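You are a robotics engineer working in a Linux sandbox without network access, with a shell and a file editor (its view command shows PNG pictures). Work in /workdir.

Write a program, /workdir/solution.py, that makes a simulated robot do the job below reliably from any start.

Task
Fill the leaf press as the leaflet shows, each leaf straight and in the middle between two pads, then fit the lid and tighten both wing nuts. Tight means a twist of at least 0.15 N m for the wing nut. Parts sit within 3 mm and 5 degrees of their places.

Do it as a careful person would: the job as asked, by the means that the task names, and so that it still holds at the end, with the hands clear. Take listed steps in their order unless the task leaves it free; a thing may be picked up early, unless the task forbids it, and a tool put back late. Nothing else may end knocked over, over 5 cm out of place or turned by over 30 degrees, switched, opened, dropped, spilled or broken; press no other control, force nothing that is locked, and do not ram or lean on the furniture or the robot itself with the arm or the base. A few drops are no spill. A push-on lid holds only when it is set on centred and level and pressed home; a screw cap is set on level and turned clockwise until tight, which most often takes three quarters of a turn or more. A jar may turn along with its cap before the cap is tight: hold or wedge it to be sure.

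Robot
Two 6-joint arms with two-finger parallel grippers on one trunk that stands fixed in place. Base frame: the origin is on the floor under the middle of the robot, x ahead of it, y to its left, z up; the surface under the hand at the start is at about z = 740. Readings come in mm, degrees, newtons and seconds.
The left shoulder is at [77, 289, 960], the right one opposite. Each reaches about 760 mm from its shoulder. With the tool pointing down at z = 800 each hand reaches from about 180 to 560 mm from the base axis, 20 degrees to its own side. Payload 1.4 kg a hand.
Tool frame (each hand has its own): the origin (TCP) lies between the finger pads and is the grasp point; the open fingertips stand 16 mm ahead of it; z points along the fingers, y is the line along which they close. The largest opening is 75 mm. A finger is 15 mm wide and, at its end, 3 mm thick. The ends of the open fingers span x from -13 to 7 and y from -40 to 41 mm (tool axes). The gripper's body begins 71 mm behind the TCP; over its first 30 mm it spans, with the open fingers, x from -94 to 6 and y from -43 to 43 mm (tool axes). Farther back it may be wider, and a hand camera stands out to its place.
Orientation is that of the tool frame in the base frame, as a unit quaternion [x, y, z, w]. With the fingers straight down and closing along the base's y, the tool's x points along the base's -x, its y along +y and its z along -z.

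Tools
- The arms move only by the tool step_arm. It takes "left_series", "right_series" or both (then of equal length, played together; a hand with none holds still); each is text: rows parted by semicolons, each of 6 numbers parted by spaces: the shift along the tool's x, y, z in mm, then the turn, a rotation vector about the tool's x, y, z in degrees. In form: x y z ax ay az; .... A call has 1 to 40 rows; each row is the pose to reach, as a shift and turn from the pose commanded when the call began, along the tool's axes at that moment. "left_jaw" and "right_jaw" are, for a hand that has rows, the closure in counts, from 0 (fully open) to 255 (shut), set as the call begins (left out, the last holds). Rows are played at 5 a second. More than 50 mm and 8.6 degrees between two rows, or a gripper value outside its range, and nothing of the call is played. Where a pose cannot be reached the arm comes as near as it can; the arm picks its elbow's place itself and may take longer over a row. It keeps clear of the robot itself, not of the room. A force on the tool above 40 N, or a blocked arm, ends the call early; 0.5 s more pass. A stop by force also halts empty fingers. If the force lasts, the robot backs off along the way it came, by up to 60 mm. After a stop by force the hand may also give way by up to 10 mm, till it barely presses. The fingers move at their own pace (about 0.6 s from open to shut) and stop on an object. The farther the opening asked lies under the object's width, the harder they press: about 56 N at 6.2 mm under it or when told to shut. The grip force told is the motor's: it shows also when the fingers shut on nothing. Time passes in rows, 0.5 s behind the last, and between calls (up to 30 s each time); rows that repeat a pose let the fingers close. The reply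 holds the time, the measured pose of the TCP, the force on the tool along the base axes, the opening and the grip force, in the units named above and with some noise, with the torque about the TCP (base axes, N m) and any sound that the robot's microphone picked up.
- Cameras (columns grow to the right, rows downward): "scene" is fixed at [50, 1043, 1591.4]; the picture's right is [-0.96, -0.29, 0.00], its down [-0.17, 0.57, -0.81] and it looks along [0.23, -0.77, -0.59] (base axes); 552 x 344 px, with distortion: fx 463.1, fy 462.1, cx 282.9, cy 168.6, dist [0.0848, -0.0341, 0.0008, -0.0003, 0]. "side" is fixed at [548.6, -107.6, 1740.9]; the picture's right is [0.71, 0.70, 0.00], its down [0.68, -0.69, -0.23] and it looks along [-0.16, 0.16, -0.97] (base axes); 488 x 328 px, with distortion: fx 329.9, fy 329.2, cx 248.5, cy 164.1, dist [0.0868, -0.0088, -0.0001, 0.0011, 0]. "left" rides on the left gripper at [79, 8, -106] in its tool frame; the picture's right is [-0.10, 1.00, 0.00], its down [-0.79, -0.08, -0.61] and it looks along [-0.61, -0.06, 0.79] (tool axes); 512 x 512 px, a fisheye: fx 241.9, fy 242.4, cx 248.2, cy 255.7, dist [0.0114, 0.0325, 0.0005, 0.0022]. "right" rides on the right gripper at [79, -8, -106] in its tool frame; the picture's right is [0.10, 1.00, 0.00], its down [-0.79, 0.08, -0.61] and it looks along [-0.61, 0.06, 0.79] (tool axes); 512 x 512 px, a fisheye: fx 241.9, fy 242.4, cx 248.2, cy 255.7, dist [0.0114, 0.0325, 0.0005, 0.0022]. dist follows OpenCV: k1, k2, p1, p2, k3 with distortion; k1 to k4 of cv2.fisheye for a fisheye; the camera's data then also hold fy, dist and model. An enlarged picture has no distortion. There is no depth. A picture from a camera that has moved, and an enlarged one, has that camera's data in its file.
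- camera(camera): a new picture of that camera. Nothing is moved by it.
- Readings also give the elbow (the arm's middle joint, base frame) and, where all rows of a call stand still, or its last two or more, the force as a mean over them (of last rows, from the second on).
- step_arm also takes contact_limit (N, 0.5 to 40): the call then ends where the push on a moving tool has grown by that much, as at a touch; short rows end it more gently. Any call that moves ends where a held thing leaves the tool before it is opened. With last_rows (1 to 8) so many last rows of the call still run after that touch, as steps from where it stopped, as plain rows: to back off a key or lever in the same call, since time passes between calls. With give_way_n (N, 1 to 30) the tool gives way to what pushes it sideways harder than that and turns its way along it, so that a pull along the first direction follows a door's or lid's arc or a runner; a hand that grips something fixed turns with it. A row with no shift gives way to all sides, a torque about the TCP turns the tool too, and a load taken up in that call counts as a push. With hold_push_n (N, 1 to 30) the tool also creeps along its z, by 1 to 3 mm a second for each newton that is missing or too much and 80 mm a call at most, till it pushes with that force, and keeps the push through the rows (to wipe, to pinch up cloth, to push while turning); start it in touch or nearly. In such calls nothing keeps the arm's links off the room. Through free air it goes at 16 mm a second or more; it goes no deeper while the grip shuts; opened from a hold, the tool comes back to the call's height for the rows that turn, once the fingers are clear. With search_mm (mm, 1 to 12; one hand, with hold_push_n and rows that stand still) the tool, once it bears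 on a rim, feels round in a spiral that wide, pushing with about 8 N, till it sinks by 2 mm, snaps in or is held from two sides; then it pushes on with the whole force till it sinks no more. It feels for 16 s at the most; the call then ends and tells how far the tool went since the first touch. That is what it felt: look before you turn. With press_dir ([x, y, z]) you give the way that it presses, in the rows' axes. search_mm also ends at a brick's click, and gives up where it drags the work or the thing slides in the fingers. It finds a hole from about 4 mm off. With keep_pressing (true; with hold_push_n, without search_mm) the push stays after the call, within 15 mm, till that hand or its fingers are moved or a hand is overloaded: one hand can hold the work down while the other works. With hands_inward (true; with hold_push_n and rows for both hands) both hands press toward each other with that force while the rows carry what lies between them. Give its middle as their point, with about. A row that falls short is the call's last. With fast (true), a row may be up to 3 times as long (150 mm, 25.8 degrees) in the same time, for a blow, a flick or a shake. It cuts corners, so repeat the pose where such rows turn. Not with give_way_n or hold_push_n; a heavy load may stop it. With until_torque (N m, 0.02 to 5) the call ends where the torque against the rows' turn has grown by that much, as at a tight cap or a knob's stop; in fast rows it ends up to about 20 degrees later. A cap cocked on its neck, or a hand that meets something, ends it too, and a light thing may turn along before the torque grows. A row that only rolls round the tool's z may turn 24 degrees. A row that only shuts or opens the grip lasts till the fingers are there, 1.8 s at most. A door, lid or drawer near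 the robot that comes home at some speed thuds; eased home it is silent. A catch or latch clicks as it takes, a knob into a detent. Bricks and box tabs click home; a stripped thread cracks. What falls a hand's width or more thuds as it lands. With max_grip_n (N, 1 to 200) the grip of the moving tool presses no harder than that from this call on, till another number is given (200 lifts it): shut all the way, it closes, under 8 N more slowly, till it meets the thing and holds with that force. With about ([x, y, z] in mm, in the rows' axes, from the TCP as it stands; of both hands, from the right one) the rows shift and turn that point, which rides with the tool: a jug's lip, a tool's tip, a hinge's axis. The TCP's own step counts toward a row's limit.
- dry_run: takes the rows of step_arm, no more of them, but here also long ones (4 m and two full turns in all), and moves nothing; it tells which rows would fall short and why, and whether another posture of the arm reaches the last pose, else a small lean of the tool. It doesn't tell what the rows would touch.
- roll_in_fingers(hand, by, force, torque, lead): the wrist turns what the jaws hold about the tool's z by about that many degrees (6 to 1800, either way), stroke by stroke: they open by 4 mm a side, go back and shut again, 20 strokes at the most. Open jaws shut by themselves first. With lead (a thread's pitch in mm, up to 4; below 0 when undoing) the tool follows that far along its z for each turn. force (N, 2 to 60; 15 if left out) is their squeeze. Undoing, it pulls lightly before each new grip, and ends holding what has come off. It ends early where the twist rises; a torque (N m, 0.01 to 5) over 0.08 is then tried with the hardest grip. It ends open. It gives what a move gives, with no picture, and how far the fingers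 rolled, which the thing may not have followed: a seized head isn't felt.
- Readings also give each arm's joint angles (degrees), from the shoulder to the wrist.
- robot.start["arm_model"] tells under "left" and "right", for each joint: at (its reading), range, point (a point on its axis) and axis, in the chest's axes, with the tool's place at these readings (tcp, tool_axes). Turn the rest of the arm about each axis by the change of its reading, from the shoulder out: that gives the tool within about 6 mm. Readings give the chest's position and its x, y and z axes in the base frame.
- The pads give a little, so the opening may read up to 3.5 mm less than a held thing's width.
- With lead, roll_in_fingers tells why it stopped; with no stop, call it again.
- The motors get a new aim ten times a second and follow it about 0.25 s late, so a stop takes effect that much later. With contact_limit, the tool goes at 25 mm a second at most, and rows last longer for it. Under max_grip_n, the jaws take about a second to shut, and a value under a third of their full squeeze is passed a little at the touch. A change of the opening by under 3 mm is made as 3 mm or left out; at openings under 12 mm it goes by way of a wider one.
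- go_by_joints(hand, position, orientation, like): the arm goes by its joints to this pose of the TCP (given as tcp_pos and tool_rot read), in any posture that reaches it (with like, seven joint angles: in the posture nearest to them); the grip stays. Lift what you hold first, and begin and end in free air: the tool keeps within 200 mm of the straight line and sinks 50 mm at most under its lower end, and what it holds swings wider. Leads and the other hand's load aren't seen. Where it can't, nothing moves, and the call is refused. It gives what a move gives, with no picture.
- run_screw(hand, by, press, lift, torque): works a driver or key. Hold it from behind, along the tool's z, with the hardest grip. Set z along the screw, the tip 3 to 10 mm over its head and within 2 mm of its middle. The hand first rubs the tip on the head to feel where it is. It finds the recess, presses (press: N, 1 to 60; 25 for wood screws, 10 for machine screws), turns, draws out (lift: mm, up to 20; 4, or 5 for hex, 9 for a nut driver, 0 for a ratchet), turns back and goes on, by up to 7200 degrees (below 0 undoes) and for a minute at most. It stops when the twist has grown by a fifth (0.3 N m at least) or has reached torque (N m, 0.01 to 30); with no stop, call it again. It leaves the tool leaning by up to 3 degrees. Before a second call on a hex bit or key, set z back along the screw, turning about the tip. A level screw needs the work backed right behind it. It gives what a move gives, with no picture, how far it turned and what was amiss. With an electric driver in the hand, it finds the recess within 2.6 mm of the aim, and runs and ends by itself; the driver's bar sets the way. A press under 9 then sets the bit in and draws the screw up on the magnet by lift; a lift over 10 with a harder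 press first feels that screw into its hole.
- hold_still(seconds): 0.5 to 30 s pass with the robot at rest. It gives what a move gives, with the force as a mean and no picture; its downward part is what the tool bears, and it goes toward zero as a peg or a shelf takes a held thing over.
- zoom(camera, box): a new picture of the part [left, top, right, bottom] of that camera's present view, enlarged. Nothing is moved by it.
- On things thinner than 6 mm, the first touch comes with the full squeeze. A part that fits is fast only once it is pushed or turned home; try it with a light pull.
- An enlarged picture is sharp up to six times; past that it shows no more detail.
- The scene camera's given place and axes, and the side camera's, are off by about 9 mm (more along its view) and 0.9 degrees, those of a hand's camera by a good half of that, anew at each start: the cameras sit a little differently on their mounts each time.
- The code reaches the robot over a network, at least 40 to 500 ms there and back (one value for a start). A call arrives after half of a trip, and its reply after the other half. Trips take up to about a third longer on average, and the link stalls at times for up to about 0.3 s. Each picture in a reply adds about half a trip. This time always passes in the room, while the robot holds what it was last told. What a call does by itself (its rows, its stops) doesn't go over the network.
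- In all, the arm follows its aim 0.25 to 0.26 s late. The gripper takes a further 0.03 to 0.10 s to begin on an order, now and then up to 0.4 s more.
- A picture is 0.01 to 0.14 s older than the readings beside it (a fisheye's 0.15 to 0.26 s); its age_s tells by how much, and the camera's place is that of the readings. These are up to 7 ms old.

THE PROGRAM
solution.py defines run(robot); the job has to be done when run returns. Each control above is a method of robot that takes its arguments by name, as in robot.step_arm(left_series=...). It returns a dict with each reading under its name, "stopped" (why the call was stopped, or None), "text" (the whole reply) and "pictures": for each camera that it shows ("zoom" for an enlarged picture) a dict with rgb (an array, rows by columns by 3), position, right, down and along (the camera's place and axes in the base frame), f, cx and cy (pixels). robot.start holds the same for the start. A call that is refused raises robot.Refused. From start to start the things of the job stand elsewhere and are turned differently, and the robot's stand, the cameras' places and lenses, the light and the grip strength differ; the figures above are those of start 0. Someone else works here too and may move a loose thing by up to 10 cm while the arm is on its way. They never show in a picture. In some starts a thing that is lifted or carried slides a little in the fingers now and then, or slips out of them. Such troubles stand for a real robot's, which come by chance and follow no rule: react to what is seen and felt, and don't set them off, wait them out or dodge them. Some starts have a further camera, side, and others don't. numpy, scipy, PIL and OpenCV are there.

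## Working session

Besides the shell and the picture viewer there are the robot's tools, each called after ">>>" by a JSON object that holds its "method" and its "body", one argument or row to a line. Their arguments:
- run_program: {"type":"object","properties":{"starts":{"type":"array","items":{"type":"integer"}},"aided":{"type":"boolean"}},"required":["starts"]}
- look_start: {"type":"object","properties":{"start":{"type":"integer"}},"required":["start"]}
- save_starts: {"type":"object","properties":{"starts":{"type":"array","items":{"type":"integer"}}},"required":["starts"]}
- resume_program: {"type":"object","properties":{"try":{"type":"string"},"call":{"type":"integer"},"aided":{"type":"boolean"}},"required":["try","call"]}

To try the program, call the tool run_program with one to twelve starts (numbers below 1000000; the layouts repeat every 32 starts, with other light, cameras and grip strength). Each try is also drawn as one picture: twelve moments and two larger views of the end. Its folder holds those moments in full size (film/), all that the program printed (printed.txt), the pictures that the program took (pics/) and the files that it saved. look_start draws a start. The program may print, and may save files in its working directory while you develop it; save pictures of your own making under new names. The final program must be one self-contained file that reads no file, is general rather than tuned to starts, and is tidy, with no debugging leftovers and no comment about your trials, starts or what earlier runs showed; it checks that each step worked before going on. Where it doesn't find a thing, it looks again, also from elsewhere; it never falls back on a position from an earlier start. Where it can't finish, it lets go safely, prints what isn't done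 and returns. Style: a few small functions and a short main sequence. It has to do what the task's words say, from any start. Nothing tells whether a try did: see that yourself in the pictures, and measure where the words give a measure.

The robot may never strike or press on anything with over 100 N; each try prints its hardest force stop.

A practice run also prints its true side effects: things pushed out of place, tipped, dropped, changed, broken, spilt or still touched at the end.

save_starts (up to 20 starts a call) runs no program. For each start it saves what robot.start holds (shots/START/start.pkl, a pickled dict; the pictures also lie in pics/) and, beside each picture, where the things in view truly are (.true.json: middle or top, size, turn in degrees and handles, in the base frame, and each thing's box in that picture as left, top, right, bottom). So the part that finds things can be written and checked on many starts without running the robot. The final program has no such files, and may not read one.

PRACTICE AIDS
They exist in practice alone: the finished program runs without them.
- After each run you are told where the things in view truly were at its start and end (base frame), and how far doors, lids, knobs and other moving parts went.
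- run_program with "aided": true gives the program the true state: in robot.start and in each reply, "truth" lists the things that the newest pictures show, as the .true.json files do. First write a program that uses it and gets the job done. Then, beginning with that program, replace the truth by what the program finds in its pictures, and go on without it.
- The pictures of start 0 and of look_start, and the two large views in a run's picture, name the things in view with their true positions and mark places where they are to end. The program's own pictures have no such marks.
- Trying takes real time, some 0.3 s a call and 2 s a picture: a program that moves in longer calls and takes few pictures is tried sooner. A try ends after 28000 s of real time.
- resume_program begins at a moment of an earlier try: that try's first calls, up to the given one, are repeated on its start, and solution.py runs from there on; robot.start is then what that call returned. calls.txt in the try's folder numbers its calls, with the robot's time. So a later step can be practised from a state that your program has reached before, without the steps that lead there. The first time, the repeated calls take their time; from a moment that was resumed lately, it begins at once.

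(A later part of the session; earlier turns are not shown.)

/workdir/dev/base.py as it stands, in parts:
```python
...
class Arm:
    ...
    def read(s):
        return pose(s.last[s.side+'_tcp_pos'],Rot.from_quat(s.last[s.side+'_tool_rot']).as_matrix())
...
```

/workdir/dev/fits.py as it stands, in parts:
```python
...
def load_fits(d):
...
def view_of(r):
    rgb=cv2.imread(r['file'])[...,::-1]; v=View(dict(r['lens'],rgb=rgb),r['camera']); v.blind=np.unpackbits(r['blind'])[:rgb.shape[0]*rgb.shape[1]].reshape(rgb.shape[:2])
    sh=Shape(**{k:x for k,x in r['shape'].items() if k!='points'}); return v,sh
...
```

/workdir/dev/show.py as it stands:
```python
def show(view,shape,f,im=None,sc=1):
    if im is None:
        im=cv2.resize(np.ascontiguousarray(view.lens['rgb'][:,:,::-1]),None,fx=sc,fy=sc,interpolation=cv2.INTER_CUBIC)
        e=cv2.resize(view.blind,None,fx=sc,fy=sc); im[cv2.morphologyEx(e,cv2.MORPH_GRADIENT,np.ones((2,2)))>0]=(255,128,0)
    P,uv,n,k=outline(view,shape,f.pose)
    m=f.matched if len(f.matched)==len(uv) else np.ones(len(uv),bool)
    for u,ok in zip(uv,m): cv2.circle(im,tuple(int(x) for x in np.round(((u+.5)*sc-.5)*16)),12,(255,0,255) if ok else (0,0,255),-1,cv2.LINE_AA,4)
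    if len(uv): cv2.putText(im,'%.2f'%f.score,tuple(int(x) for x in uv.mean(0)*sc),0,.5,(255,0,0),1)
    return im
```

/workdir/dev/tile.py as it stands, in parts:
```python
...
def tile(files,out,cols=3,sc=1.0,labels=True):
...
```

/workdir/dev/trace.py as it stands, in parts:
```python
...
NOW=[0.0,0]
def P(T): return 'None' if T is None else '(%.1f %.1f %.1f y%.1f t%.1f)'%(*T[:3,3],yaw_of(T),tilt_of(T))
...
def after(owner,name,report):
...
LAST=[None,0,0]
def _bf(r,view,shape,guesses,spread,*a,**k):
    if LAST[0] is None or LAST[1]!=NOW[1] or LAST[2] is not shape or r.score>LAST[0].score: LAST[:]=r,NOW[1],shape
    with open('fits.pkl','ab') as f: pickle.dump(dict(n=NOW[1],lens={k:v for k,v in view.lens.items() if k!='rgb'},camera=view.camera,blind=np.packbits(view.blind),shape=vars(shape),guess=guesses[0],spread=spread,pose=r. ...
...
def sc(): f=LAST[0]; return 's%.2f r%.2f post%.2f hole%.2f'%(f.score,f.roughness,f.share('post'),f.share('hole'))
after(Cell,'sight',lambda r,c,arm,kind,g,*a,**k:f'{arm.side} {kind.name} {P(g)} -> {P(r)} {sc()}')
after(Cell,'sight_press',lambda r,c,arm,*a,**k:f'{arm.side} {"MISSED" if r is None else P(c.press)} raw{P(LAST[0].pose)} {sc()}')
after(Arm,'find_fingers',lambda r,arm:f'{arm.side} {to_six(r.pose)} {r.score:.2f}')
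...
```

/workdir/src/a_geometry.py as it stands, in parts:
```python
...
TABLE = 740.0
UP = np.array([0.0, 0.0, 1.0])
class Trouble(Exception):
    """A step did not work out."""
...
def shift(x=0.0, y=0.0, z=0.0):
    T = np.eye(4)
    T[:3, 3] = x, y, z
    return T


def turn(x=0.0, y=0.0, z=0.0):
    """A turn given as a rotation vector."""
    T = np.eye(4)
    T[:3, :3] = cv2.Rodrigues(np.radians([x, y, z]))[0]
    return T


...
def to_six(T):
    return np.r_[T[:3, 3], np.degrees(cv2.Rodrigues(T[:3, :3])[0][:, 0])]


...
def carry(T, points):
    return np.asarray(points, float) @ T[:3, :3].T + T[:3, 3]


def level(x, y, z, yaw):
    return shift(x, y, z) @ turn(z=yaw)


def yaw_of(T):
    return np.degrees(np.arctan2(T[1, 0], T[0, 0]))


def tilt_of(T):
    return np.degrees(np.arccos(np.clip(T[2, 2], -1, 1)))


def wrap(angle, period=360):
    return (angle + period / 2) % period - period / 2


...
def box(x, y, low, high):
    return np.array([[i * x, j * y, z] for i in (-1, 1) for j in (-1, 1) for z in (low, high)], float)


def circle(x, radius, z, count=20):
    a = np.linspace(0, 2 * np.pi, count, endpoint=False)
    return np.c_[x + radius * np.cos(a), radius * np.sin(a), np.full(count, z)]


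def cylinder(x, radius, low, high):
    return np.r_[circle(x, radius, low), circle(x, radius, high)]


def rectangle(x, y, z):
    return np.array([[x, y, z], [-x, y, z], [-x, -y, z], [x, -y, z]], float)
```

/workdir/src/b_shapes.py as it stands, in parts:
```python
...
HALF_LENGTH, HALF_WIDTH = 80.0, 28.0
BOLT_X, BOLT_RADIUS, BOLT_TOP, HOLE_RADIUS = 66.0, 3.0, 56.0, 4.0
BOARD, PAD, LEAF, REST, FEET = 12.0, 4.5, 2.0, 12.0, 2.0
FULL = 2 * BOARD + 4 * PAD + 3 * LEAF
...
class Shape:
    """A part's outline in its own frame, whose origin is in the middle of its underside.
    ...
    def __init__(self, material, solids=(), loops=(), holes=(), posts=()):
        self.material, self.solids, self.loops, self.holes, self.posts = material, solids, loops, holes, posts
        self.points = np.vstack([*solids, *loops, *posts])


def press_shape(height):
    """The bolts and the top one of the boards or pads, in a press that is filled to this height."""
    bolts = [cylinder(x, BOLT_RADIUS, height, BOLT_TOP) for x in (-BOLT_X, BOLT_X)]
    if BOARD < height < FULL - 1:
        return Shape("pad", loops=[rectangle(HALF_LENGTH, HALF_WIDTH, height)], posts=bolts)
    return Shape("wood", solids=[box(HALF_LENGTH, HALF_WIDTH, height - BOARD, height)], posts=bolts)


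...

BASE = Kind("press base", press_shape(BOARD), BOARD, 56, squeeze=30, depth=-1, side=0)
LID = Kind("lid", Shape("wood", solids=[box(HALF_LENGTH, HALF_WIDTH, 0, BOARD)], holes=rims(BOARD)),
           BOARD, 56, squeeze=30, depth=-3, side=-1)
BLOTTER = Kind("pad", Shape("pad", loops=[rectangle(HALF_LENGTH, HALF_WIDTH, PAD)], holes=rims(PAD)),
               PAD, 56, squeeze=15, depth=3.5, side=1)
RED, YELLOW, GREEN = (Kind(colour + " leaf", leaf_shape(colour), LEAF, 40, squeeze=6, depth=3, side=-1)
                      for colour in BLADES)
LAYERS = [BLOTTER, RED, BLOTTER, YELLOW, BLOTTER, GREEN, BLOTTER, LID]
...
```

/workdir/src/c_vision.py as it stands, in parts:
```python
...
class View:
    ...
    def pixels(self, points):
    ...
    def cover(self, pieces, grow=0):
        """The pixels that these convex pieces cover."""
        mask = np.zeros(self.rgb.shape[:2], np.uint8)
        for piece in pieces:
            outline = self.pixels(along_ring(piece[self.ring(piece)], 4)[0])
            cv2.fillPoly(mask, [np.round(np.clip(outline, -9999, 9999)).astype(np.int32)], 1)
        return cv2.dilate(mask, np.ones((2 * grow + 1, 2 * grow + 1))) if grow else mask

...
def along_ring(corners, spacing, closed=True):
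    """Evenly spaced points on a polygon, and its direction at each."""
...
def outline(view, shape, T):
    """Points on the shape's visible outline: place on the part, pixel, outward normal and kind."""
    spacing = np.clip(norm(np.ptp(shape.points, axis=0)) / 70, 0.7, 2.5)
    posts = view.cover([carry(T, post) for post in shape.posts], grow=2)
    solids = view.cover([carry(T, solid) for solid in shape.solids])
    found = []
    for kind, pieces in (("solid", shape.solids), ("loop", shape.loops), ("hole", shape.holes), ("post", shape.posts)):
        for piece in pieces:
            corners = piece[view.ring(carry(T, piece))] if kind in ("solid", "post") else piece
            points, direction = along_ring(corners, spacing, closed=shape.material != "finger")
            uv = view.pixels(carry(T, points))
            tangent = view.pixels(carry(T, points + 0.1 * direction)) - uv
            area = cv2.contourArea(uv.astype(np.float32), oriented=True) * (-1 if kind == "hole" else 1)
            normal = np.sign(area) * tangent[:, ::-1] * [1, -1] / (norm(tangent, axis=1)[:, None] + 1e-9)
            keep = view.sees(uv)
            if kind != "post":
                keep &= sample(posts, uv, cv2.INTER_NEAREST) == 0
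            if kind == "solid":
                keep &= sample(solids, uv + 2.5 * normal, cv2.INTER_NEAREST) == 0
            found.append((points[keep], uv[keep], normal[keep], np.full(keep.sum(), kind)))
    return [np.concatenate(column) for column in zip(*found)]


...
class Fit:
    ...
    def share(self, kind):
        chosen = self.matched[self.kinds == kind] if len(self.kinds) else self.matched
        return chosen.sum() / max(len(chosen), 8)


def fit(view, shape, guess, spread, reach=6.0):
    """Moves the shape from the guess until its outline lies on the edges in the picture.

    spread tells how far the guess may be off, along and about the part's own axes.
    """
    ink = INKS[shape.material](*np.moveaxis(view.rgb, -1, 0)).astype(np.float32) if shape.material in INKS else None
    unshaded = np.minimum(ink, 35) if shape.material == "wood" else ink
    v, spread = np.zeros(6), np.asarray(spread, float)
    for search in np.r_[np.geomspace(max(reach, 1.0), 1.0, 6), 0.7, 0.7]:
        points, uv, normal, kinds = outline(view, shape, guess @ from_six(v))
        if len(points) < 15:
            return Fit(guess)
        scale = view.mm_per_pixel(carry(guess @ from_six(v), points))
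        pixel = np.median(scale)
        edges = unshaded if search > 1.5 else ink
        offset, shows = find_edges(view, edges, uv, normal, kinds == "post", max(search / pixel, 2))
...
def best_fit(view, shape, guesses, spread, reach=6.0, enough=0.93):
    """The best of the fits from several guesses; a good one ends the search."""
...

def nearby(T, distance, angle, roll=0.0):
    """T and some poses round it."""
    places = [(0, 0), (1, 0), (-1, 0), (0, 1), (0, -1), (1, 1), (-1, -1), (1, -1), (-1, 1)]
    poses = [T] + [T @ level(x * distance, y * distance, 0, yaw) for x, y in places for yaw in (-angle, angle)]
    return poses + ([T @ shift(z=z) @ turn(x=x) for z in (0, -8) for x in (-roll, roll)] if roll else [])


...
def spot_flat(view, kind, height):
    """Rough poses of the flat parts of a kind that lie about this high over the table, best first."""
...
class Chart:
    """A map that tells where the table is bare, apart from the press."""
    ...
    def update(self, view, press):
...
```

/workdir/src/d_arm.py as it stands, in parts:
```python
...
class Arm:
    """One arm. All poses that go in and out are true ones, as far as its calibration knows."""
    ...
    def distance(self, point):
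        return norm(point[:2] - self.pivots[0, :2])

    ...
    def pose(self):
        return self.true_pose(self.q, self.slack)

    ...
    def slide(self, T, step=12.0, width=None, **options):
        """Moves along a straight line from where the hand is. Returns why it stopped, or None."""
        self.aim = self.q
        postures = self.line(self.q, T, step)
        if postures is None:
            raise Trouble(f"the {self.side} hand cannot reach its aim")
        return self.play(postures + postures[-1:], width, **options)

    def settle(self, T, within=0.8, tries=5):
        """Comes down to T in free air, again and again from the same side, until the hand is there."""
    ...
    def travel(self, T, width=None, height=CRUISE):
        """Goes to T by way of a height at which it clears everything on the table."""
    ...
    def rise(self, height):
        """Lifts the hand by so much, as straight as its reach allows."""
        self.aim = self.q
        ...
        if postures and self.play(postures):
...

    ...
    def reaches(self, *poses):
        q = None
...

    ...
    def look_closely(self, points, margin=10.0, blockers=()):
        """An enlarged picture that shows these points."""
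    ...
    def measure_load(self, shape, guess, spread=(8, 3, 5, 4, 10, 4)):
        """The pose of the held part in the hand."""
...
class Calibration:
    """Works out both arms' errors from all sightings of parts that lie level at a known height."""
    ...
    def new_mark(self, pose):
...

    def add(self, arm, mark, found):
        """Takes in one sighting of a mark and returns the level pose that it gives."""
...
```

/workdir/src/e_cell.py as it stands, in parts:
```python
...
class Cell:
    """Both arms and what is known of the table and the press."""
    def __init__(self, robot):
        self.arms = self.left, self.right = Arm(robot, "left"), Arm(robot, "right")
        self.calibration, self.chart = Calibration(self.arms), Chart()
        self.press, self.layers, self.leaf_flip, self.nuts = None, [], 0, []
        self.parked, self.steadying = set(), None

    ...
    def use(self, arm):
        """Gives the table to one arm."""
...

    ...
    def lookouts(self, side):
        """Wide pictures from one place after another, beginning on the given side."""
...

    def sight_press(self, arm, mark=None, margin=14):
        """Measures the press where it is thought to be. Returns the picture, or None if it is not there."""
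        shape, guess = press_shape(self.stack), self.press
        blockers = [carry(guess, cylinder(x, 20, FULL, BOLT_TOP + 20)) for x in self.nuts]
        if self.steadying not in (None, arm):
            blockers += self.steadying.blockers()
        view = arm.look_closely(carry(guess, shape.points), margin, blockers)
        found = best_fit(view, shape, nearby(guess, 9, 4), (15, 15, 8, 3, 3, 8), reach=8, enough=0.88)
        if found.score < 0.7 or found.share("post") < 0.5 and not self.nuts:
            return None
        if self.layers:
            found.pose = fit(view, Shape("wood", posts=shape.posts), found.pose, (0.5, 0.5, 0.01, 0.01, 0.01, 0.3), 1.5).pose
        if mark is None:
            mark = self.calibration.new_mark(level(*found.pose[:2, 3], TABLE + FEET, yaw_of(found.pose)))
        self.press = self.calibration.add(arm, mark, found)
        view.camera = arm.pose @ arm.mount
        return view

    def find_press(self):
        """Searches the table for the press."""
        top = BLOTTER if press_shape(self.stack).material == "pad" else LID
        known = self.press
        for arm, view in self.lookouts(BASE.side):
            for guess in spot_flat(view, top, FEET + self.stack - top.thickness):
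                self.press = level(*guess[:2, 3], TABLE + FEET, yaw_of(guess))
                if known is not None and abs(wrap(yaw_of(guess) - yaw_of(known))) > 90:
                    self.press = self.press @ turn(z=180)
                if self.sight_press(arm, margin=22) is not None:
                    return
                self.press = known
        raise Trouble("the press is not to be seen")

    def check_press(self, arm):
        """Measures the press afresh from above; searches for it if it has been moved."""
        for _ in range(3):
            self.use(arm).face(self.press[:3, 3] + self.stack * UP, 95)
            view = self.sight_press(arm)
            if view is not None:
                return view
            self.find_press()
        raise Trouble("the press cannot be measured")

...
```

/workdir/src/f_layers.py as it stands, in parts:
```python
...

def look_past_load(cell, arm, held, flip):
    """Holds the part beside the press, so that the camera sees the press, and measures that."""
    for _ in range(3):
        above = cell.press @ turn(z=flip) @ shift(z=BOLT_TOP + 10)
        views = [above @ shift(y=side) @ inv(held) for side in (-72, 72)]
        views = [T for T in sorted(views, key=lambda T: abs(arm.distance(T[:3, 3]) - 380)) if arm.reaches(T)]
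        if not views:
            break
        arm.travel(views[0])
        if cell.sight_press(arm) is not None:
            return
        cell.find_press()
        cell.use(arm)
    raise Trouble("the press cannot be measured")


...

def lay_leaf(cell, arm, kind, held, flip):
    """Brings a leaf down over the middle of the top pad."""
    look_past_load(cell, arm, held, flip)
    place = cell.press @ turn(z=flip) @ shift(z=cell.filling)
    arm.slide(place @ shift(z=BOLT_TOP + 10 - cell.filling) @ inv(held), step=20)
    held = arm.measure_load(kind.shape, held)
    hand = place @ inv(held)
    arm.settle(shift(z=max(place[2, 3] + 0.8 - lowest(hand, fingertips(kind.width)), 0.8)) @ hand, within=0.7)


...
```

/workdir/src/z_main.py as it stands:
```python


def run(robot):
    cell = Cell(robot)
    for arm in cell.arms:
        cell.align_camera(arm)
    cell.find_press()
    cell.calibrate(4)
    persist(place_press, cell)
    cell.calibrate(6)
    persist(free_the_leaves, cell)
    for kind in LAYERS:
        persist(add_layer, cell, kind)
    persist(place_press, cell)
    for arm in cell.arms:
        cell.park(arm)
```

```bash
cd /workdir; cat dev/t_bolt.py dev/fits.py dev/tile.py dev/lib.py; ls runs | tail -12; grep -n "sight_press\|misplaced\|measure_load" runs/018_start10/printed.txt | tail -22 | cut -c1-200
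```

```text
exec(open('/workdir/dev/fits.py').read().split("if __name__")[0])
np.set_printoptions(suppress=True,precision=1,linewidth=170)
d=glob.glob('/workdir/runs/%s*'%sys.argv[1])[0]; F,pics=load_fits(d); ims=[]
c=np.array(list(map(float,sys.argv[2:4])))
for r in F:
    if r['shape']['material']=='pad' and len(r['shape']['posts']) and norm(r['pose'][:2,3]-c)<15 and r['score']>.6:
        v,sh=view_of(r); h=sh.loops[0][0,2]
        pad=Shape('pad',loops=[rectangle(80,28,17)],holes=()); f=fit(v,Shape('pad',loops=pad.loops),r['pose'],(5,5,5,3,3,3),2)
        posts=Shape('pad',posts=[cylinder(x,3,h+3,56) for x in (-66,66)])
        g=fit(v,posts,level(*f.pose[:2,3],742.5,yaw_of(f.pose)),(2,2,2,.5,.5,1),3.5)
        print(r['n'],'cam',r['camera'][:3,3],'pad',f.pose[:3,3],'%.1f t%.1f'%(yaw_of(f.pose),tilt_of(f.pose)),'bolts',g.pose[:3,3],'%.1f t%.1f s%.2f'%(yaw_of(g.pose),tilt_of(g.pose),g.score))
        if len(ims)<8:
            im=show(v,posts,g,sc=3)
            for x in (-66,66):
                u=v.pixels(carry(g.pose,[x,0,38]))*3; ims.append(cv2.getRectSubPix(im,(300,300),tuple(map(float,u))))
tile(ims,'/workdir/view/t.png',4)
exec(open('/workdir/dev/lib.py').read())
def load_fits(d):
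    pics=[p for p in sorted(glob.glob(d+'/pics/*.png'),key=lambda p:int(os.path.basename(p).split('_')[0])) if int(os.path.basename(p).split('_')[0])>0]
    out=[]
    with open(d+'/fits.pkl','rb') as f:
        while 1:
            try: r=pickle.load(f)
            except EOFError: break
            r['file']=pics[r['n']-1] if r['n']<=len(pics) else None; out.append(r)
    return out,pics
def view_of(r):
    rgb=cv2.imread(r['file'])[...,::-1]; v=View(dict(r['lens'],rgb=rgb),r['camera']); v.blind=np.unpackbits(r['blind'])[:rgb.shape[0]*rgb.shape[1]].reshape(rgb.shape[:2])
    sh=Shape(**{k:x for k,x in r['shape'].items() if k!='points'}); return v,sh
if __name__=='__main__':
    d=glob.glob('/workdir/runs/%s*'%sys.argv[1])[0]; F,pics=load_fits(d); ims=[]
    for n in map(int,sys.argv[2:]):
        rs=[r for r in F if r['n']==n]; im=None
        if not rs: im=cv2.imread(pics[n-1])
        for mat in dict.fromkeys(r['shape']['material'] for r in rs):
            r=max((r for r in rs if r['shape']['material']==mat),key=lambda r:r['score']); v,sh=view_of(r); f=Fit(r['pose'],r['matched']); im=show(v,sh,f,im)
        cv2.putText(im,'p%d'%n,(4,20),0,.7,(0,255,255),2); ims.append(im)
    k=len(ims); tile(ims,'/workdir/view/t.png',min(k,3 if k<7 else 4),1.0 if k<3 else .8 if k<7 else .6)
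import sys, cv2, numpy as np
def tile(files,out,cols=3,sc=1.0,labels=True):
    ims=[]
    for f in files:
        im=cv2.imread(f) if isinstance(f,str) else f
        if sc!=1: im=cv2.resize(im,None,fx=sc,fy=sc,interpolation=cv2.INTER_CUBIC if sc>1 else cv2.INTER_AREA)
        if isinstance(f,str) and labels: cv2.putText(im,f.split('/')[-1][:-4],(4,16),0,0.5,(0,255,255),1)
        ims.append(im)
    h=max(i.shape[0] for i in ims); w=max(i.shape[1] for i in ims)
    cols=min(cols,len(ims))
    rows=(len(ims)+cols-1)//cols
    M=np.zeros((rows*h,cols*w,3),np.uint8)
    for k,im in enumerate(ims):
        M[k//cols*h:k//cols*h+im.shape[0],k%cols*w:k%cols*w+im.shape[1]]=im
    cv2.imwrite(out,M)
if __name__=='__main__':
    tile(sys.argv[4:],sys.argv[1],int(sys.argv[2]),float(sys.argv[3]))
import glob,pickle,sys,os,json
for f in sorted(glob.glob('/workdir/src/[a-y]_*.py')): exec(compile(open(f).read(),f,'exec'))
sys.path.insert(0,'/workdir/dev')
from tile import tile
class Fake:
    def __init__(s,i): s.start=pickle.load(open(f'/workdir/shots/{i}/start.pkl','rb'))
def truth(i):
    T={}
    for f in glob.glob(f'/workdir/shots/{i}/pics/*.true.json'):
        for t in json.load(open(f))['things']: T[(t['name'],tuple(t['centre']))]=t
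    return list(T.values())
exec(open('/workdir/dev/show.py').read())
013_start22
014_start22
015_start13
015_start18
015_start8
016_start13
016_start18
016_start8
017_start0
017_start10
018_start0
018_start10
152:[572 p154] sight_press right (296.0 42.7 742.2 y100.8 t0.0) raw(296.5 43.5 741.3 y100.9 t2.3) s0.73 r0.33 post0.56 hole0.00
153:[574 p155] measure_load [ 0.68  0.04 -1.15  0.43 -0.67 -0.08] w38.0 s0.94 r0.17 post0.00 hole0.00
154:[590 p156] sight_press right MISSED raw(293.8 41.1 745.4 y100.5 t0.5) s0.75 r0.32 post0.35 hole0.00
155:[593 p157] sight_press right MISSED raw(294.5 40.9 744.4 y100.3 t0.6) s0.77 r0.28 post0.32 hole0.00
156:[602 p159] sight_press left MISSED raw(542.8 303.5 740.9 y88.8 t0.3) s0.70 r0.33 post0.06 hole0.00
157:[602 p160] sight_press left MISSED raw(457.6 304.7 741.6 y88.8 t0.5) s0.73 r0.33 post0.14 hole0.00
158:[602 p161] sight_press left MISSED raw(373.0 306.1 742.0 y88.9 t0.6) s0.72 r0.32 post0.13 hole0.00
159:[602 p162] sight_press left (297.7 41.2 742.7 y100.0 t0.0) raw(297.8 40.9 743.0 y100.0 t0.9) s0.90 r0.18 post0.72 hole0.00
160:[612 p163] sight_press right MISSED raw(294.8 40.4 744.5 y100.3 t0.6) s0.76 r0.29 post0.33 hole0.00
161:[620 p165] sight_press left MISSED raw(541.2 305.1 740.2 y88.9 t0.1) s0.69 r0.33 post0.04 hole0.00
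162:[620 p166] sight_press left MISSED raw(455.8 306.2 741.4 y88.8 t0.3) s0.73 r0.33 post0.15 hole0.00
163:[620 p167] sight_press left MISSED raw(371.3 307.6 741.9 y88.9 t0.3) s0.73 r0.33 post0.14 hole0.00
164:[620 p168] sight_press left (296.4 41.5 742.4 y100.3 t0.0) raw(296.0 41.7 742.6 y100.3 t0.7) s0.88 r0.18 post0.64 hole0.00
165:[630 p169] sight_press right MISSED raw(294.8 40.9 744.4 y100.3 t0.5) s0.75 r0.31 post0.32 hole0.00
166:[638 p171] sight_press left MISSED raw(541.6 304.8 740.1 y89.0 t0.2) s0.71 r0.32 post0.09 hole0.00
167:[638 p172] sight_press left MISSED raw(456.2 305.6 741.2 y88.9 t0.4) s0.73 r0.34 post0.17 hole0.00
168:[638 p173] sight_press left MISSED raw(371.7 307.1 741.5 y89.0 t0.4) s0.72 r0.32 post0.13 hole0.00
169:[638 p174] sight_press left (297.3 41.7 742.4 y100.2 t0.0) raw(297.1 41.7 742.2 y100.2 t0.8) s0.92 r0.17 post0.76 hole0.00
170:[638 p174] TROUBLE in misplaced : the press cannot be measured
182:    hint = misplaced(cell, arm, kind, flip)
186:  File "solution.py", line 1321, in misplaced
187:    view = cell.sight_press(arm) or cell.check_press(arm)
```

```bash
cd /workdir; cat dev/show.py; python3 dev/fits.py 018_start10 154 156 157 162; tail -12 runs/018_start10/printed.txt | cut -c1-600
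```

```text
def show(view,shape,f,im=None,sc=1):
    if im is None:
        im=cv2.resize(np.ascontiguousarray(view.lens['rgb'][:,:,::-1]),None,fx=sc,fy=sc,interpolation=cv2.INTER_CUBIC)
        e=cv2.resize(view.blind,None,fx=sc,fy=sc); im[cv2.morphologyEx(e,cv2.MORPH_GRADIENT,np.ones((2,2)))>0]=(255,128,0)
    P,uv,n,k=outline(view,shape,f.pose)
    m=f.matched if len(f.matched)==len(uv) else np.ones(len(uv),bool)
    for u,ok in zip(uv,m): cv2.circle(im,tuple(int(x) for x in np.round(((u+.5)*sc-.5)*16)),12,(255,0,255) if ok else (0,0,255),-1,cv2.LINE_AA,4)
    if len(uv): cv2.putText(im,'%.2f'%f.score,tuple(int(x) for x in uv.mean(0)*sc),0,.5,(255,0,0),1)
    return im
    return step(cell, *details)
  File "solution.py", line 1339, in add_layer
    hint = misplaced(cell, arm, kind, flip)
  File "solution.py", line 1668, in g
    try: r=f(*a,**k)
           ~^^^^^^^^
  File "solution.py", line 1321, in misplaced
    view = cell.sight_press(arm) or cell.check_press(arm)
                                    ~~~~~~~~~~~~~~~~^^^^^
  File "solution.py", line 1074, in check_press
    raise Trouble("the press cannot be measured")
<run_path>.Trouble: the press cannot be measured
```

View /workdir/view/t.png

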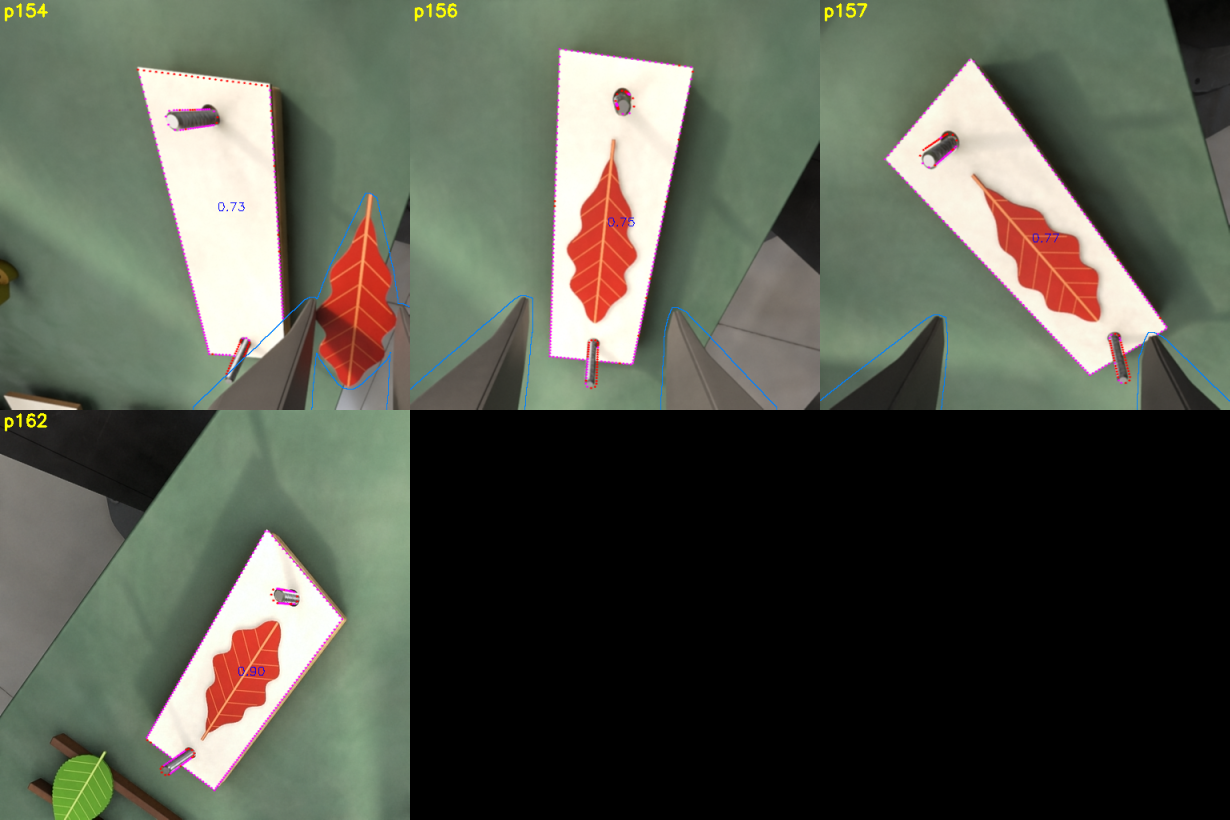

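```bash
cd /workdir; ls runs/018_start10 runs/018_start0; for f in runs/018_start10/*.txt runs/018_start10/*.json; do echo $f; wc $f; done 2>/dev/null; tail -3 runs/018_start10/calls.txt | cut -c1-200; cat dev/aid2.py | head -30
```

```text
runs/018_start0:
calls.txt
film
film.png
fits.pkl
pics
printed.txt
solution.py

runs/018_start10:
calls.txt
film
film.png
fits.pkl
pics
printed.txt
solution.py
runs/018_start10/calls.txt
 380 1520 7188 runs/018_start10/calls.txt
runs/018_start10/printed.txt
  191  2883 19032 runs/018_start10/printed.txt
runs/018_start10/*.json
378 639.7 s zoom
379 640.3 s zoom
380 640.9 s zoom
class Part:
    def __init__(s,name,shape,pose): s.name,s.shape,s.pose,s.mark=name,shape,pose,None
def sight(cal,arm,part,margin=14,spread=(20,20,10,4,4,8)):
    G=part.pose if part.mark is None else cal.marks[part.mark]
    v=arm.look_closely(carry(G,part.shape.points),margin)
    f=fit(v,part.shape,G,spread,reach=8)
    if f.score<.9: f=max(f,multi(v,part.shape,G,spread,12),key=lambda f:f.score)
    print('  sight',part.name,'%.2f'%f.score,to_six(inv(G)@f.pose))
    if f.score<.8: return None
    if part.mark is None: part.mark=cal.new_mark(level(*f.pose[:2,3],G[2,3],yaw_of(f.pose)))
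    part.pose=cal.add(arm,part.mark,f); return part.pose
def calibrate(cal,arm,base):
    arm.travel(hand_at(330,arm.sign*120,900,-arm.sign*20)); find_fingers(arm)
    c=base.pose[:3,3]; b=arm.bearing(c); far=arm.distance(c)>470
    for k,(yaw,tilt,lean,back) in enumerate([(0,15,0,30),(-80,5,0,20),(80,5,0,20),(-40,20,12,40),(40,20,-12,40),(0,35,0,40)]):
        for pull in range(0,200,20):
            H=shift(c[0],c[1],850)@turn(z=b)@shift(-pull)@pointing(yaw,tilt,lean)@shift(back*0)
            if arm.solve(H) is not None: break
        arm.travel(H); sight(cal,arm,base,margin=25 if k<2 else 14)
def show_truth(robot,names):
    t=robot.camera(camera='scene')['truth']
    for x in t:
        if any(n in x['name'] for n in names): print('   T',x['name'],x['centre'],x.get('yaw'),x.get('tilt'),{k:v for k,v in x.items() if k not in('name','centre','yaw','tilt','size','box')})
def best_hand(arm,poses):
    c=[(q,T) for T in poses for q in [arm.solve(T)] if q is not None]
    return min(c,key=lambda k:abs(k[0][5]))[1]
def in_hand(arm,shape,guess):
    arm.holding=[]
    v=arm.look_closely(carry(arm.pose@guess,shape.points),8); f=fit(v,shape,arm.pose@guess,[8,3,5,3,8,3],reach=6)
    H=inv(arm.pose)@f.pose; print('  in hand %.2f'%f.score,to_six(inv(guess)@H),arm.width); return H
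```

```bash
cd /workdir; python3 - <<'E'
import re
s=open('src/c_vision.py').read()
s=s.replace('''    unshaded = np.minimum(ink, 35) if shape.material == "wood" else ink
''','''    unshaded = np.minimum(ink, 35) if shape.material == "wood" else ink
''')
E
cat > dev/t_bolt.py <<'E'
exec(open('/workdir/dev/fits.py').read().split("if __name__")[0])
np.set_printoptions(suppress=True,precision=1,linewidth=170)
d=glob.glob('/workdir/runs/%s*'%sys.argv[1])[0]; F,pics=load_fits(d); ims=[]
c=np.array(list(map(float,sys.argv[2:4]))); seen=set()
CH=float(os.environ.get('CH',.7))
for r in F:
    if r['shape']['material']=='pad' and len(r['shape']['posts']) and norm(r['pose'][:2,3]-c)<15 and r['score']>.6 and r['n'] not in seen:
        seen.add(r['n']); v,sh=view_of(r); h=sh.loops[0][0,2]
        pad=Shape('pad',loops=[rectangle(80,28,h)]); f=fit(v,pad,r['pose'],(5,5,5,3,3,3),3)
        g0=fit(v,pad,level(*f.pose[:2,3],742,yaw_of(f.pose)),(5,5,.5,.2,.2,3),3)
        v.blind|=v.cover([carry(f.pose,circle(x,4.8,h)) for x in (-66,66)])
        posts=Shape('pad',posts=[np.r_[cylinder(x,3,h,56-CH),circle(x,3-CH,56)] for x in (-66,66)])
        g=fit(v,posts,level(*f.pose[:2,3],742,yaw_of(f.pose)),(2,2,.7,.2,.2,1),3.5)
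        print(r['n'],'cam',carry(inv(f.pose),r['camera'][:3,3]).round(0),'pad',f.pose[:3,3],'%.1f t%.1f s%.2f'%(yaw_of(f.pose),tilt_of(f.pose),f.score),'flat',g0.pose[:3,3],'%.1f s%.2f'%(yaw_of(g0.pose),g0.score),'bolts',g.pose[:3,3],'%.1f s%.2f'%(yaw_of(g.pose),g.score),'off',to_six(inv(g.pose)@f.pose)[[0,1,5]])
        if len(ims)<12 and r['n']>=int(os.environ.get('N',0)):
            im=show(v,posts,g,sc=3)
            for x in (-66,66):
                u=v.pixels(carry(g.pose,[x,0,42]))*3; ims.append(cv2.getRectSubPix(im,(240,240),tuple(map(float,u))))
tile(ims,'/workdir/view/t.png',6)
E
N=154 python3 dev/t_bolt.py 018_start10 296 42 | cut -c1-220
```

```text
47 cam [ 80.   1. 194.] pad [291.5  41.3 745.1] 100.8 t0.5 s0.98 flat [291.6  41.2 744.9] 100.8 s0.97 bolts [290.9  42.2 742.4] 100.6 s0.83 off [-1.  -0.4  0.2]
56 cam [-66.  58. 187.] pad [292.2  42.1 743.8] 101.0 t1.2 s0.98 flat [291.8  42.1 744.3] 100.8 s0.97 bolts [291.5  43.2 741.6] 101.0 s0.91 off [-1.2 -0.5 -0. ]
58 cam [110. -49. 298.] pad [294.1  40.9 744. ] 100.6 t0.6 s0.98 flat [294.2  40.8 743.7] 100.6 s0.95 bolts [293.1  42.  742.4] 100.4 s0.91 off [-1.3 -0.8  0.2]
72 cam [291. -75. 303.] pad [287.5  43.1 741.5] 100.4 t0.6 s0.97 flat [287.6  43.4 741.7] 100.4 s0.97 bolts [286.7  44.4 741.7] 100.3 s0.87 off [-1.4 -0.6  0.1]
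82 cam [-196.    4.  303.] pad [290.5  36.5 743. ] 101.0 t0.7 s0.98 flat [290.5  36.7 742.7] 101.0 s0.98 bolts [289.8  37.7 742. ] 100.8 s0.97 off [-1.2 -0.4  0.2]
83 cam [-79.  62. 182.] pad [291.2  42.  743.7] 101.1 t0.9 s1.00 flat [290.9  41.9 744.1] 101.0 s0.96 bolts [290.8  43.4 741.4] 101.2 s0.85 off [-1.4 -0.1 -0.1]
85 cam [111. -49. 300.] pad [293.9  40.1 744.9] 100.4 t0.7 s0.98 flat [294.   39.9 744.4] 100.4 s0.94 bolts [292.8  41.1 742.6] 100.3 s0.89 off [-1.2 -0.9  0.1]
99 cam [289. -79. 297.] pad [288.3  42.3 741.7] 100.4 t0.6 s0.98 flat [288.4  42.5 741.9] 100.4 s0.97 bolts [287.6  44.2 741.9] 100.3 s0.86 off [-2.  -0.4  0.2]
116 cam [ 81. -65. 182.] pad [291.8  40.1 742.5] 100.7 t1.2 s1.00 flat [292.2  40.2 743.3] 100.6 s0.99 bolts [292.1  41.6 742.5] 100.6 s0.82 off [-1.4  0.6  0.1]
118 cam [113. -49. 298.] pad [293.6  40.  744.5] 100.6 t0.7 s0.98 flat [293.7  39.9 744.3] 100.6 s0.96 bolts [292.7  41.  742.7] 100.5 s0.89 off [-1.2 -0.7  0.1]
131 cam [290. -74. 301.] pad [288.   42.3 741.7] 100.4 t0.6 s0.97 flat [288.1  42.5 741.9] 100.4 s0.96 bolts [287.2  43.3 741.7] 100.3 s0.86 off [-1.  -0.6  0.1]
140 cam [-194.    4.  304.] pad [291.9  35.9 742.2] 100.8 t0.6 s0.98 flat [291.9  36.1 742. ] 100.8 s0.98 bolts [291.2  36.4 741.8] 100.6 s0.97 off [-0.5 -0.5  0.2]
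141 cam [ 79. -70. 182.] pad [292.8  39.9 742.8] 100.6 t0.7 s0.97 flat [293.   40.  743.1] 100.6 s0.98 bolts [292.4  41.3 742.6] 100.1 s0.90 off [-1.4 -0.2  0.5]
143 cam [ 88.   7. 203.] pad [292.3  39.2 744.8] 100.4 t0.6 s0.96 flat [292.4  39.1 744.5] 100.4 s0.96 bolts [291.2  39.5 742.8] 100.4 s0.91 off [-0.5 -1.   0. ]
147 cam [-107.   45.  159.] pad [296.7  42.6 744.7] 100.2 t0.3 s0.98 flat [296.7  42.6 744.6] 100.2 s0.96 bolts [295.3  43.6 742.7] 100.2 s0.99 off [-1.3 -1.1 -0. ]
154 cam [-76.  66. 194.] pad [296.1  42.6 743.1] 100.4 t0.6 s0.95 flat [295.9  42.5 743.4] 100.4 s0.98 bolts [294.9  43.2 741.8] 100.5 s0.96 off [-0.9 -1.  -0.1]
156 cam [-73.  -6. 211.] pad [293.7  41.1 745.5] 100.5 t0.8 s0.93 flat [293.8  41.2 745.1] 100.5 s0.91 bolts [294.6  42.5 742.4] 100.5 s0.95 off [-1.2  1.2  0.1]
157 cam [-57.  48. 218.] pad [294.7  41.  744.1] 100.5 t0.1 s0.98 flat [294.7  41.  743.9] 100.5 s0.98 bolts [295.7  42.1 742.1] 100.5 s0.85 off [-0.9  1.3 -0. ]
162 cam [105. -48. 301.] pad [297.5  40.1 743.5] 100.2 t0.2 s0.99 flat [297.5  40.1 743.4] 100.2 s0.98 bolts [298.   41.4 742.3] 100.0 s0.91 off [-1.2  0.8  0.1]
163 cam [-61.  51. 222.] pad [295.1  40.4 744. ] 100.4 t0.3 s0.99 flat [295.1  40.4 743.9] 100.4 s0.99 bolts [296.2  41.4 741.9] 100.5 s0.94 off [-0.8  1.3 -0.1]
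168 cam [112. -43. 299.] pad [296.   41.6 742.9] 100.2 t0.4 s0.98 flat [296.   41.6 742.8] 100.2 s0.98 bolts [296.7  42.9 741.8] 100.0 s0.92 off [-1.1  0.9  0.1]
169 cam [-58.  50. 219.] pad [295.   40.9 743.9] 100.4 t0.3 s0.99 flat [295.   40.9 743.9] 100.4 s0.99 bolts [296.1  42.  742. ] 100.4 s0.88 off [-0.9  1.2  0. ]
174 cam [108. -49. 299.] pad [296.7  40.8 742.6] 100.3 t0.2 s0.99 flat [296.8  40.8 742.6] 100.3 s0.99 bolts [297.4  42.2 741.9] 100.1 s0.87 off [-1.2  0.9  0.2]
```

View /workdir/view/t.png

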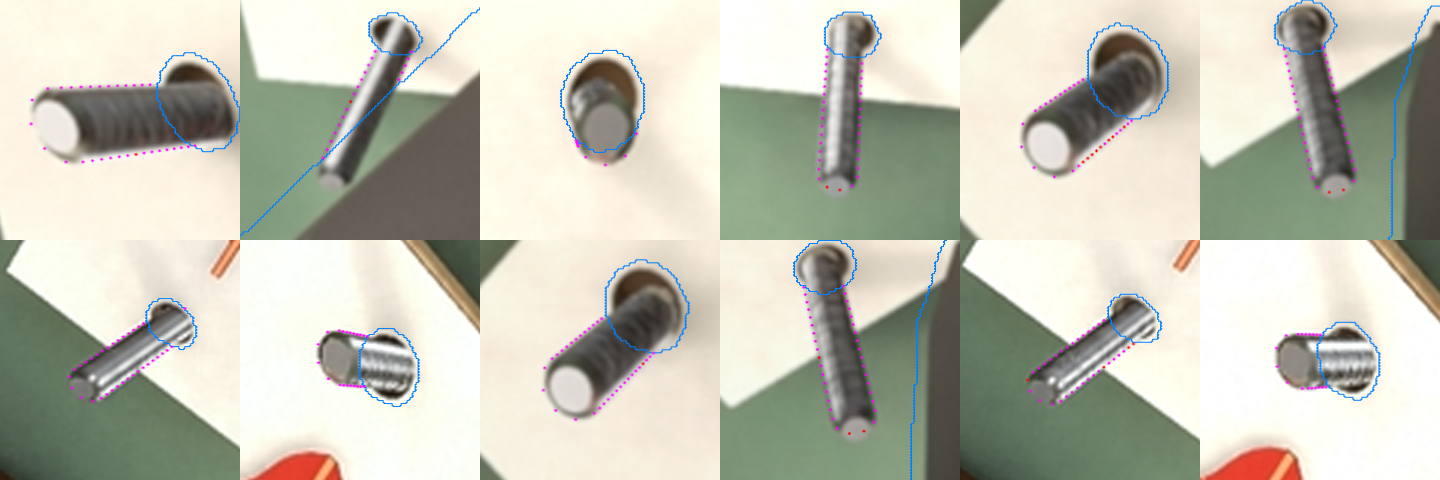

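```bash
cd /workdir; python3 - <<'E'
def sub(f,a,b):
    s=open(f).read(); assert s.count(a)==1,(f,a,s.count(a)); open(f,'w').write(s.replace(a,b))
sub('src/b_shapes.py','''def press_shape(height):
    """The bolts and the top one of the boards or pads, in a press that is filled to this height."""
    bolts = [cylinder(x, BOLT_RADIUS, height, BOLT_TOP) for x in (-BOLT_X, BOLT_X)]
    if BOARD < height < FULL - 1:
        return Shape("pad", loops=[rectangle(HALF_LENGTH, HALF_WIDTH, height)], posts=bolts)
    return Shape("wood", solids=[box(HALF_LENGTH, HALF_WIDTH, height - BOARD, height)], posts=bolts)
''','''def bolts(height):
    """What stands out of a press that is filled to this height."""
    return [np.r_[cylinder(x, BOLT_RADIUS, height, BOLT_TOP - CHAMFER), circle(x, BOLT_RADIUS - CHAMFER, BOLT_TOP)]
            for x in (-BOLT_X, BOLT_X)]


def top_shape(height):
    """The top board or pad of a press that is filled to this height. Only the base is one with the bolts."""
    if BOARD < height < FULL - 1:
        return Shape("pad", loops=[rectangle(HALF_LENGTH, HALF_WIDTH, height)])
    board = box(HALF_LENGTH, HALF_WIDTH, height - BOARD, height)
    return Shape("wood", solids=[board], posts=bolts(height) if height == BOARD else ())
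''')
sub('src/b_shapes.py','BOLT_X, BOLT_RADIUS, BOLT_TOP, HOLE_RADIUS = 66.0, 3.0, 56.0, 4.0','BOLT_X, BOLT_RADIUS, BOLT_TOP, CHAMFER, HOLE_RADIUS = 66.0, 3.0, 56.2, 0.6, 4.0')
sub('src/b_shapes.py','press_shape(BOARD)','top_shape(BOARD)')
sub('src/b_shapes.py','''        self.points = np.vstack([*solids, *loops, *posts])
''','''        self.points = np.vstack([*solids, *loops, *posts])
        self.spacing = np.clip(max(norm(np.ptp(piece, axis=0)) for piece in [*solids, *loops, *posts]) / 70, 0.6, 2.5)
''')
sub('src/c_vision.py','''    spacing = np.clip(norm(np.ptp(shape.points, axis=0)) / 70, 0.7, 2.5)
''','')
sub('src/c_vision.py','along_ring(corners, spacing, closed=shape.material','along_ring(corners, shape.spacing, closed=shape.material')
sub('src/c_vision.py','''def nearby(T,''','''def fit_bolts(view, top, height):
    """The pose of the press by its bolts alone, given the pose of the top layer, which has some play on them."""
    view.blind |= view.cover([carry(top, circle(x, HOLE_RADIUS + 0.8, height)) for x in (-BOLT_X, BOLT_X)])
    guess = level(*carry(top, height * UP)[:2], TABLE + FEET, yaw_of(top))
    return fit(view, Shape("pad", posts=bolts(height)), guess, (1.5, 1.5, 1.2, 0.2, 0.2, 0.7), reach=3.5)


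def nearby(T,''')
s=open('src/e_cell.py').read()
a=s.index('    def sight_press('); b=s.index('    def check_press(')
s=s[:a]+'''    def sight_press(self, arm, mark=None, margin=14):
        """Measures the press where it is thought to be. Returns the picture, or None if it is not there."""
        shape, guess = top_shape(self.stack), self.press
        blockers = [carry(guess, cylinder(x, 20, FULL, BOLT_TOP + 20)) for x in self.nuts]
        if self.steadying not in (None, arm):
            blockers += self.steadying.blockers()
        view = arm.look_closely(carry(guess, np.vstack([shape.points, *bolts(BOARD)])), margin, blockers)
        found = best_fit(view, shape, nearby(guess, 9, 4), (15, 15, 8, 3, 3, 8), reach=8, enough=0.88)
        if found.score < 0.7:
            return None
        self.top = found.pose
        if self.layers:
            found = fit_bolts(view, self.top, self.stack)
        if found.share("post") < 0.5:
            if self.layers != LAYERS:
                return None
            self.press = level(*carry(self.top, FULL * UP)[:2], TABLE + FEET, yaw_of(self.top))
            return view
        if mark is None:
            mark = self.calibration.new_mark(level(*found.pose[:2, 3], TABLE + FEET, yaw_of(found.pose)))
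        self.press = self.calibration.add(arm, mark, found)
        view.camera = arm.pose @ arm.mount
        return view

    def find_press(self):
        """Searches the table for the press."""
        top = BLOTTER if top_shape(self.stack).material == "pad" else LID
        known = self.press
        for arm, view in self.lookouts(BASE.side):
            for guess in spot_flat(view, top, FEET + self.stack - top.thickness):
                self.press = level(*guess[:2, 3], TABLE + FEET, yaw_of(guess))
                if known is not None and abs(wrap(yaw_of(guess) - yaw_of(known))) > 90:
                    self.press = self.press @ turn(z=180)
                if self.sight_press(arm, margin=22) is not None:
                    return
                self.press = known
        raise Trouble("the press is not to be seen")

'''+s[b:]
s=s.replace('self.press, self.layers, self.leaf_flip, self.nuts = None, [], 0, []','self.press, self.top, self.layers, self.leaf_flip, self.nuts = None, None, [], 0, []')
open('src/e_cell.py','w').write(s)

s=open('src/f_layers.py').read()
a=s.index('def look_past_load('); b=s.index('def lay_leaf(')
s=s[:a]+'''def look_past_load(cell, arm, held, flip, attempt=0):
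    """Holds the part beside the press, so that the camera sees both bolts, and measures the press."""
    back = -np.sign((inv(held) @ arm.mount)[0, 3])
    for attempt in range(attempt, attempt + 4):
        above = cell.press @ turn(z=flip) @ shift(z=BOLT_TOP + 12)
        sides = sorted((-1, 1), key=lambda side: abs(arm.distance(carry(above, [0, 80 * side, 0])) - 380))
        views = [above @ shift(back * x, side * y) @ inv(held) for x, y in ((30, 82), (0, 72)) for side in sides]
        views = [T for T in views if arm.reaches(T)]
        if not views:
            break
        cell.use(arm).travel(views[attempt % min(len(views), 2)])
        if cell.sight_press(arm) is not None:
            return
        cell.find_press()
    raise Trouble("the press cannot be measured")


def thread_on(cell, arm, kind, held, flip):
    """Lowers a pad or the lid over both bolts."""
    for attempt in range(4):
        look_past_load(cell, arm, held, flip, attempt)
        tips = cell.press @ turn(z=flip) @ shift(z=BOLT_TOP)
        arm.slide(tips @ shift(z=12) @ inv(held), step=20)
        held = arm.measure_load(kind.shape, held)
        arm.settle(tips @ shift(z=3) @ inv(held), within=0.6)
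        arm.slide(tips @ shift(z=-7.5) @ inv(held), step=2)
        now = arm.measure_load(kind.shape, held)
        if carry(inv(tips) @ arm.pose @ now, [[-BOLT_X, 0, 0], [BOLT_X, 0, 0]])[:, 2].max() < -3.5:
            arm.slide(tips @ shift(z=cell.filling + 1.5 - BOLT_TOP) @ inv(held), step=4)
            return
        arm.rise(25)
        held = arm.measure_load(kind.shape, now)
    raise Trouble(f"the {kind.name} does not go over the bolts")


'''+s[b:]
open('src/f_layers.py','w').write(s)
E
sed -i 's/press_shape/top_shape/' dev/*.py
python3 - <<'E'
s=open('/workdir/dev/trace.py').read()
s=s.replace('''after(Cell,'sight_press',lambda r,c,arm,*a,**k:f'{arm.side} {"MISSED" if r is None else P(c.press)} raw{P(LAST[0].pose)} {sc()}')''',
'''BL=[None]
def _fb(r,view,top,h):
    BL[0]=r; _bf(r,view,Shape("pad",posts=bolts(h)),[r.pose],None,keep=1)
after(globals(),'fit_bolts',_fb)
def _sp(r,c,arm,*a,**k):
    b,BL[0]=BL[0],None
    return f'{arm.side} {"MISSED" if r is None else P(c.press)} top{P(LAST[0].pose)} s{LAST[0].score:.2f} '+('post%.2f'%LAST[0].share('post') if b is None else 'bolts %.2f n%d off%s'%(b.share('post'),len(b.matched),to_six(inv(b.pose)@LAST[0].pose)[[0,1,2,5]].round(1)))
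after(Cell,'sight_press',_sp)''')
s=s.replace("    if LAST[0] is None or LAST[1]!=NOW[1] or LAST[2] is not shape or r.score>LAST[0].score:","    if not k.get('keep') and (LAST[0] is None or LAST[1]!=NOW[1] or LAST[2] is not shape or r.score>LAST[0].score):")
s+='''
CALLS=[0]
def count_calls(robot):
    class R:
        start=robot.start; Refused=robot.Refused
        def __getattr__(s,n):
            f=getattr(robot,n)
            def g(*a,**k):
                r=f(*a,**k); CALLS[0]+=1; R.last=r
                if 'truth' in r and r['truth']: R.truth=r['truth']
                return r
            return g
    return R()
def freeze(cell):
    K=[BASE,LID,BLOTTER,RED,YELLOW,GREEN]
    d=dict(vars(cell)); arms=cell.arms
    st=dict(arms=[{k:v for k,v in vars(a).items() if k not in('robot','reply')} for a in arms],marks=cell.calibration.marks,
        sightings=[(arms.index(s[0]),*s[1:]) for s in cell.calibration.sightings],bare=np.packbits(cell.chart.bare),steep=(cell.chart.steepness*100).astype(np.uint8),
        layers=[K.index(k) for k in cell.layers],parked=[arms.index(a) for a in cell.parked],steadying=None if cell.steadying is None else arms.index(cell.steadying),
        rest={k:v for k,v in d.items() if k not in('arms','left','right','calibration','chart','layers','parked','steadying')},now=list(NOW),calls=CALLS[0])
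    return st
def thaw(robot,st):
    K=[BASE,LID,BLOTTER,RED,YELLOW,GREEN]
    cell=Cell.__new__(Cell); arms=[]
    for d in st['arms']:
        a=Arm.__new__(Arm); vars(a).update(d); a.robot=robot; arms.append(a)
    cell.arms=cell.left,cell.right=tuple(arms); cell.calibration=Calibration(cell.arms); cell.calibration.marks=st['marks']
    cell.calibration.sightings=[(arms[s[0]],*s[1:]) for s in st['sightings']]; cell.chart=Chart()
    cell.chart.bare=np.unpackbits(st['bare'])[:cell.chart.bare.size].reshape(cell.chart.bare.shape)>0; cell.chart.steepness=st['steep']/100
    cell.layers=[K[i] for i in st['layers']]; cell.parked={arms[i] for i in st['parked']}; cell.steadying=None if st['steadying'] is None else arms[st['steadying']]
    vars(cell).update(st['rest']); CALLS[0]=st['calls']; return cell
def show_truth(cell,names=('press','pad','leaf','lid','nut')):
    R=cell.left.robot
    if 'truth' not in R.start: return
    r=R.camera(camera='scene'); NOW[1]+=1
    for t in r['truth']:
        if norm(np.array(t['centre'][:2])-cell.press[:2,3])<90: print('    T',t['name'],t['centre'],t.get('size'),t.get('yaw'),t.get('tilt'))
def _persist(r,step,cell,*a,**k):
    show_truth(cell)
    pickle.dump(freeze(cell),open('state_%d.pkl'%CALLS[0],'wb')); return f'== DONE {step.__name__} {getattr(a[0],"name","") if a else ""} call {CALLS[0]} cpu {time.process_time():.0f}'
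after(G,'persist',_persist)
_init=Cell.__init__
Cell.__init__=lambda s,robot:_init(s,count_calls(robot))
'''
open('/workdir/dev/trace.py','w').write(s)
E
sed -i "s/if k!='points'/if k not in ('points','spacing')/" dev/fits.py
grep -n "robot.start" src/*.py; dev/mk.sh dev/trace.py src/z_main.py
```

```text
src/d_arm.py:36:        start, model = robot.start, robot.start["arm_model"][side]
src/d_arm.py:298:        wide = View(self.robot.start["pictures"][self.side], self.pose @ self.mount)
```

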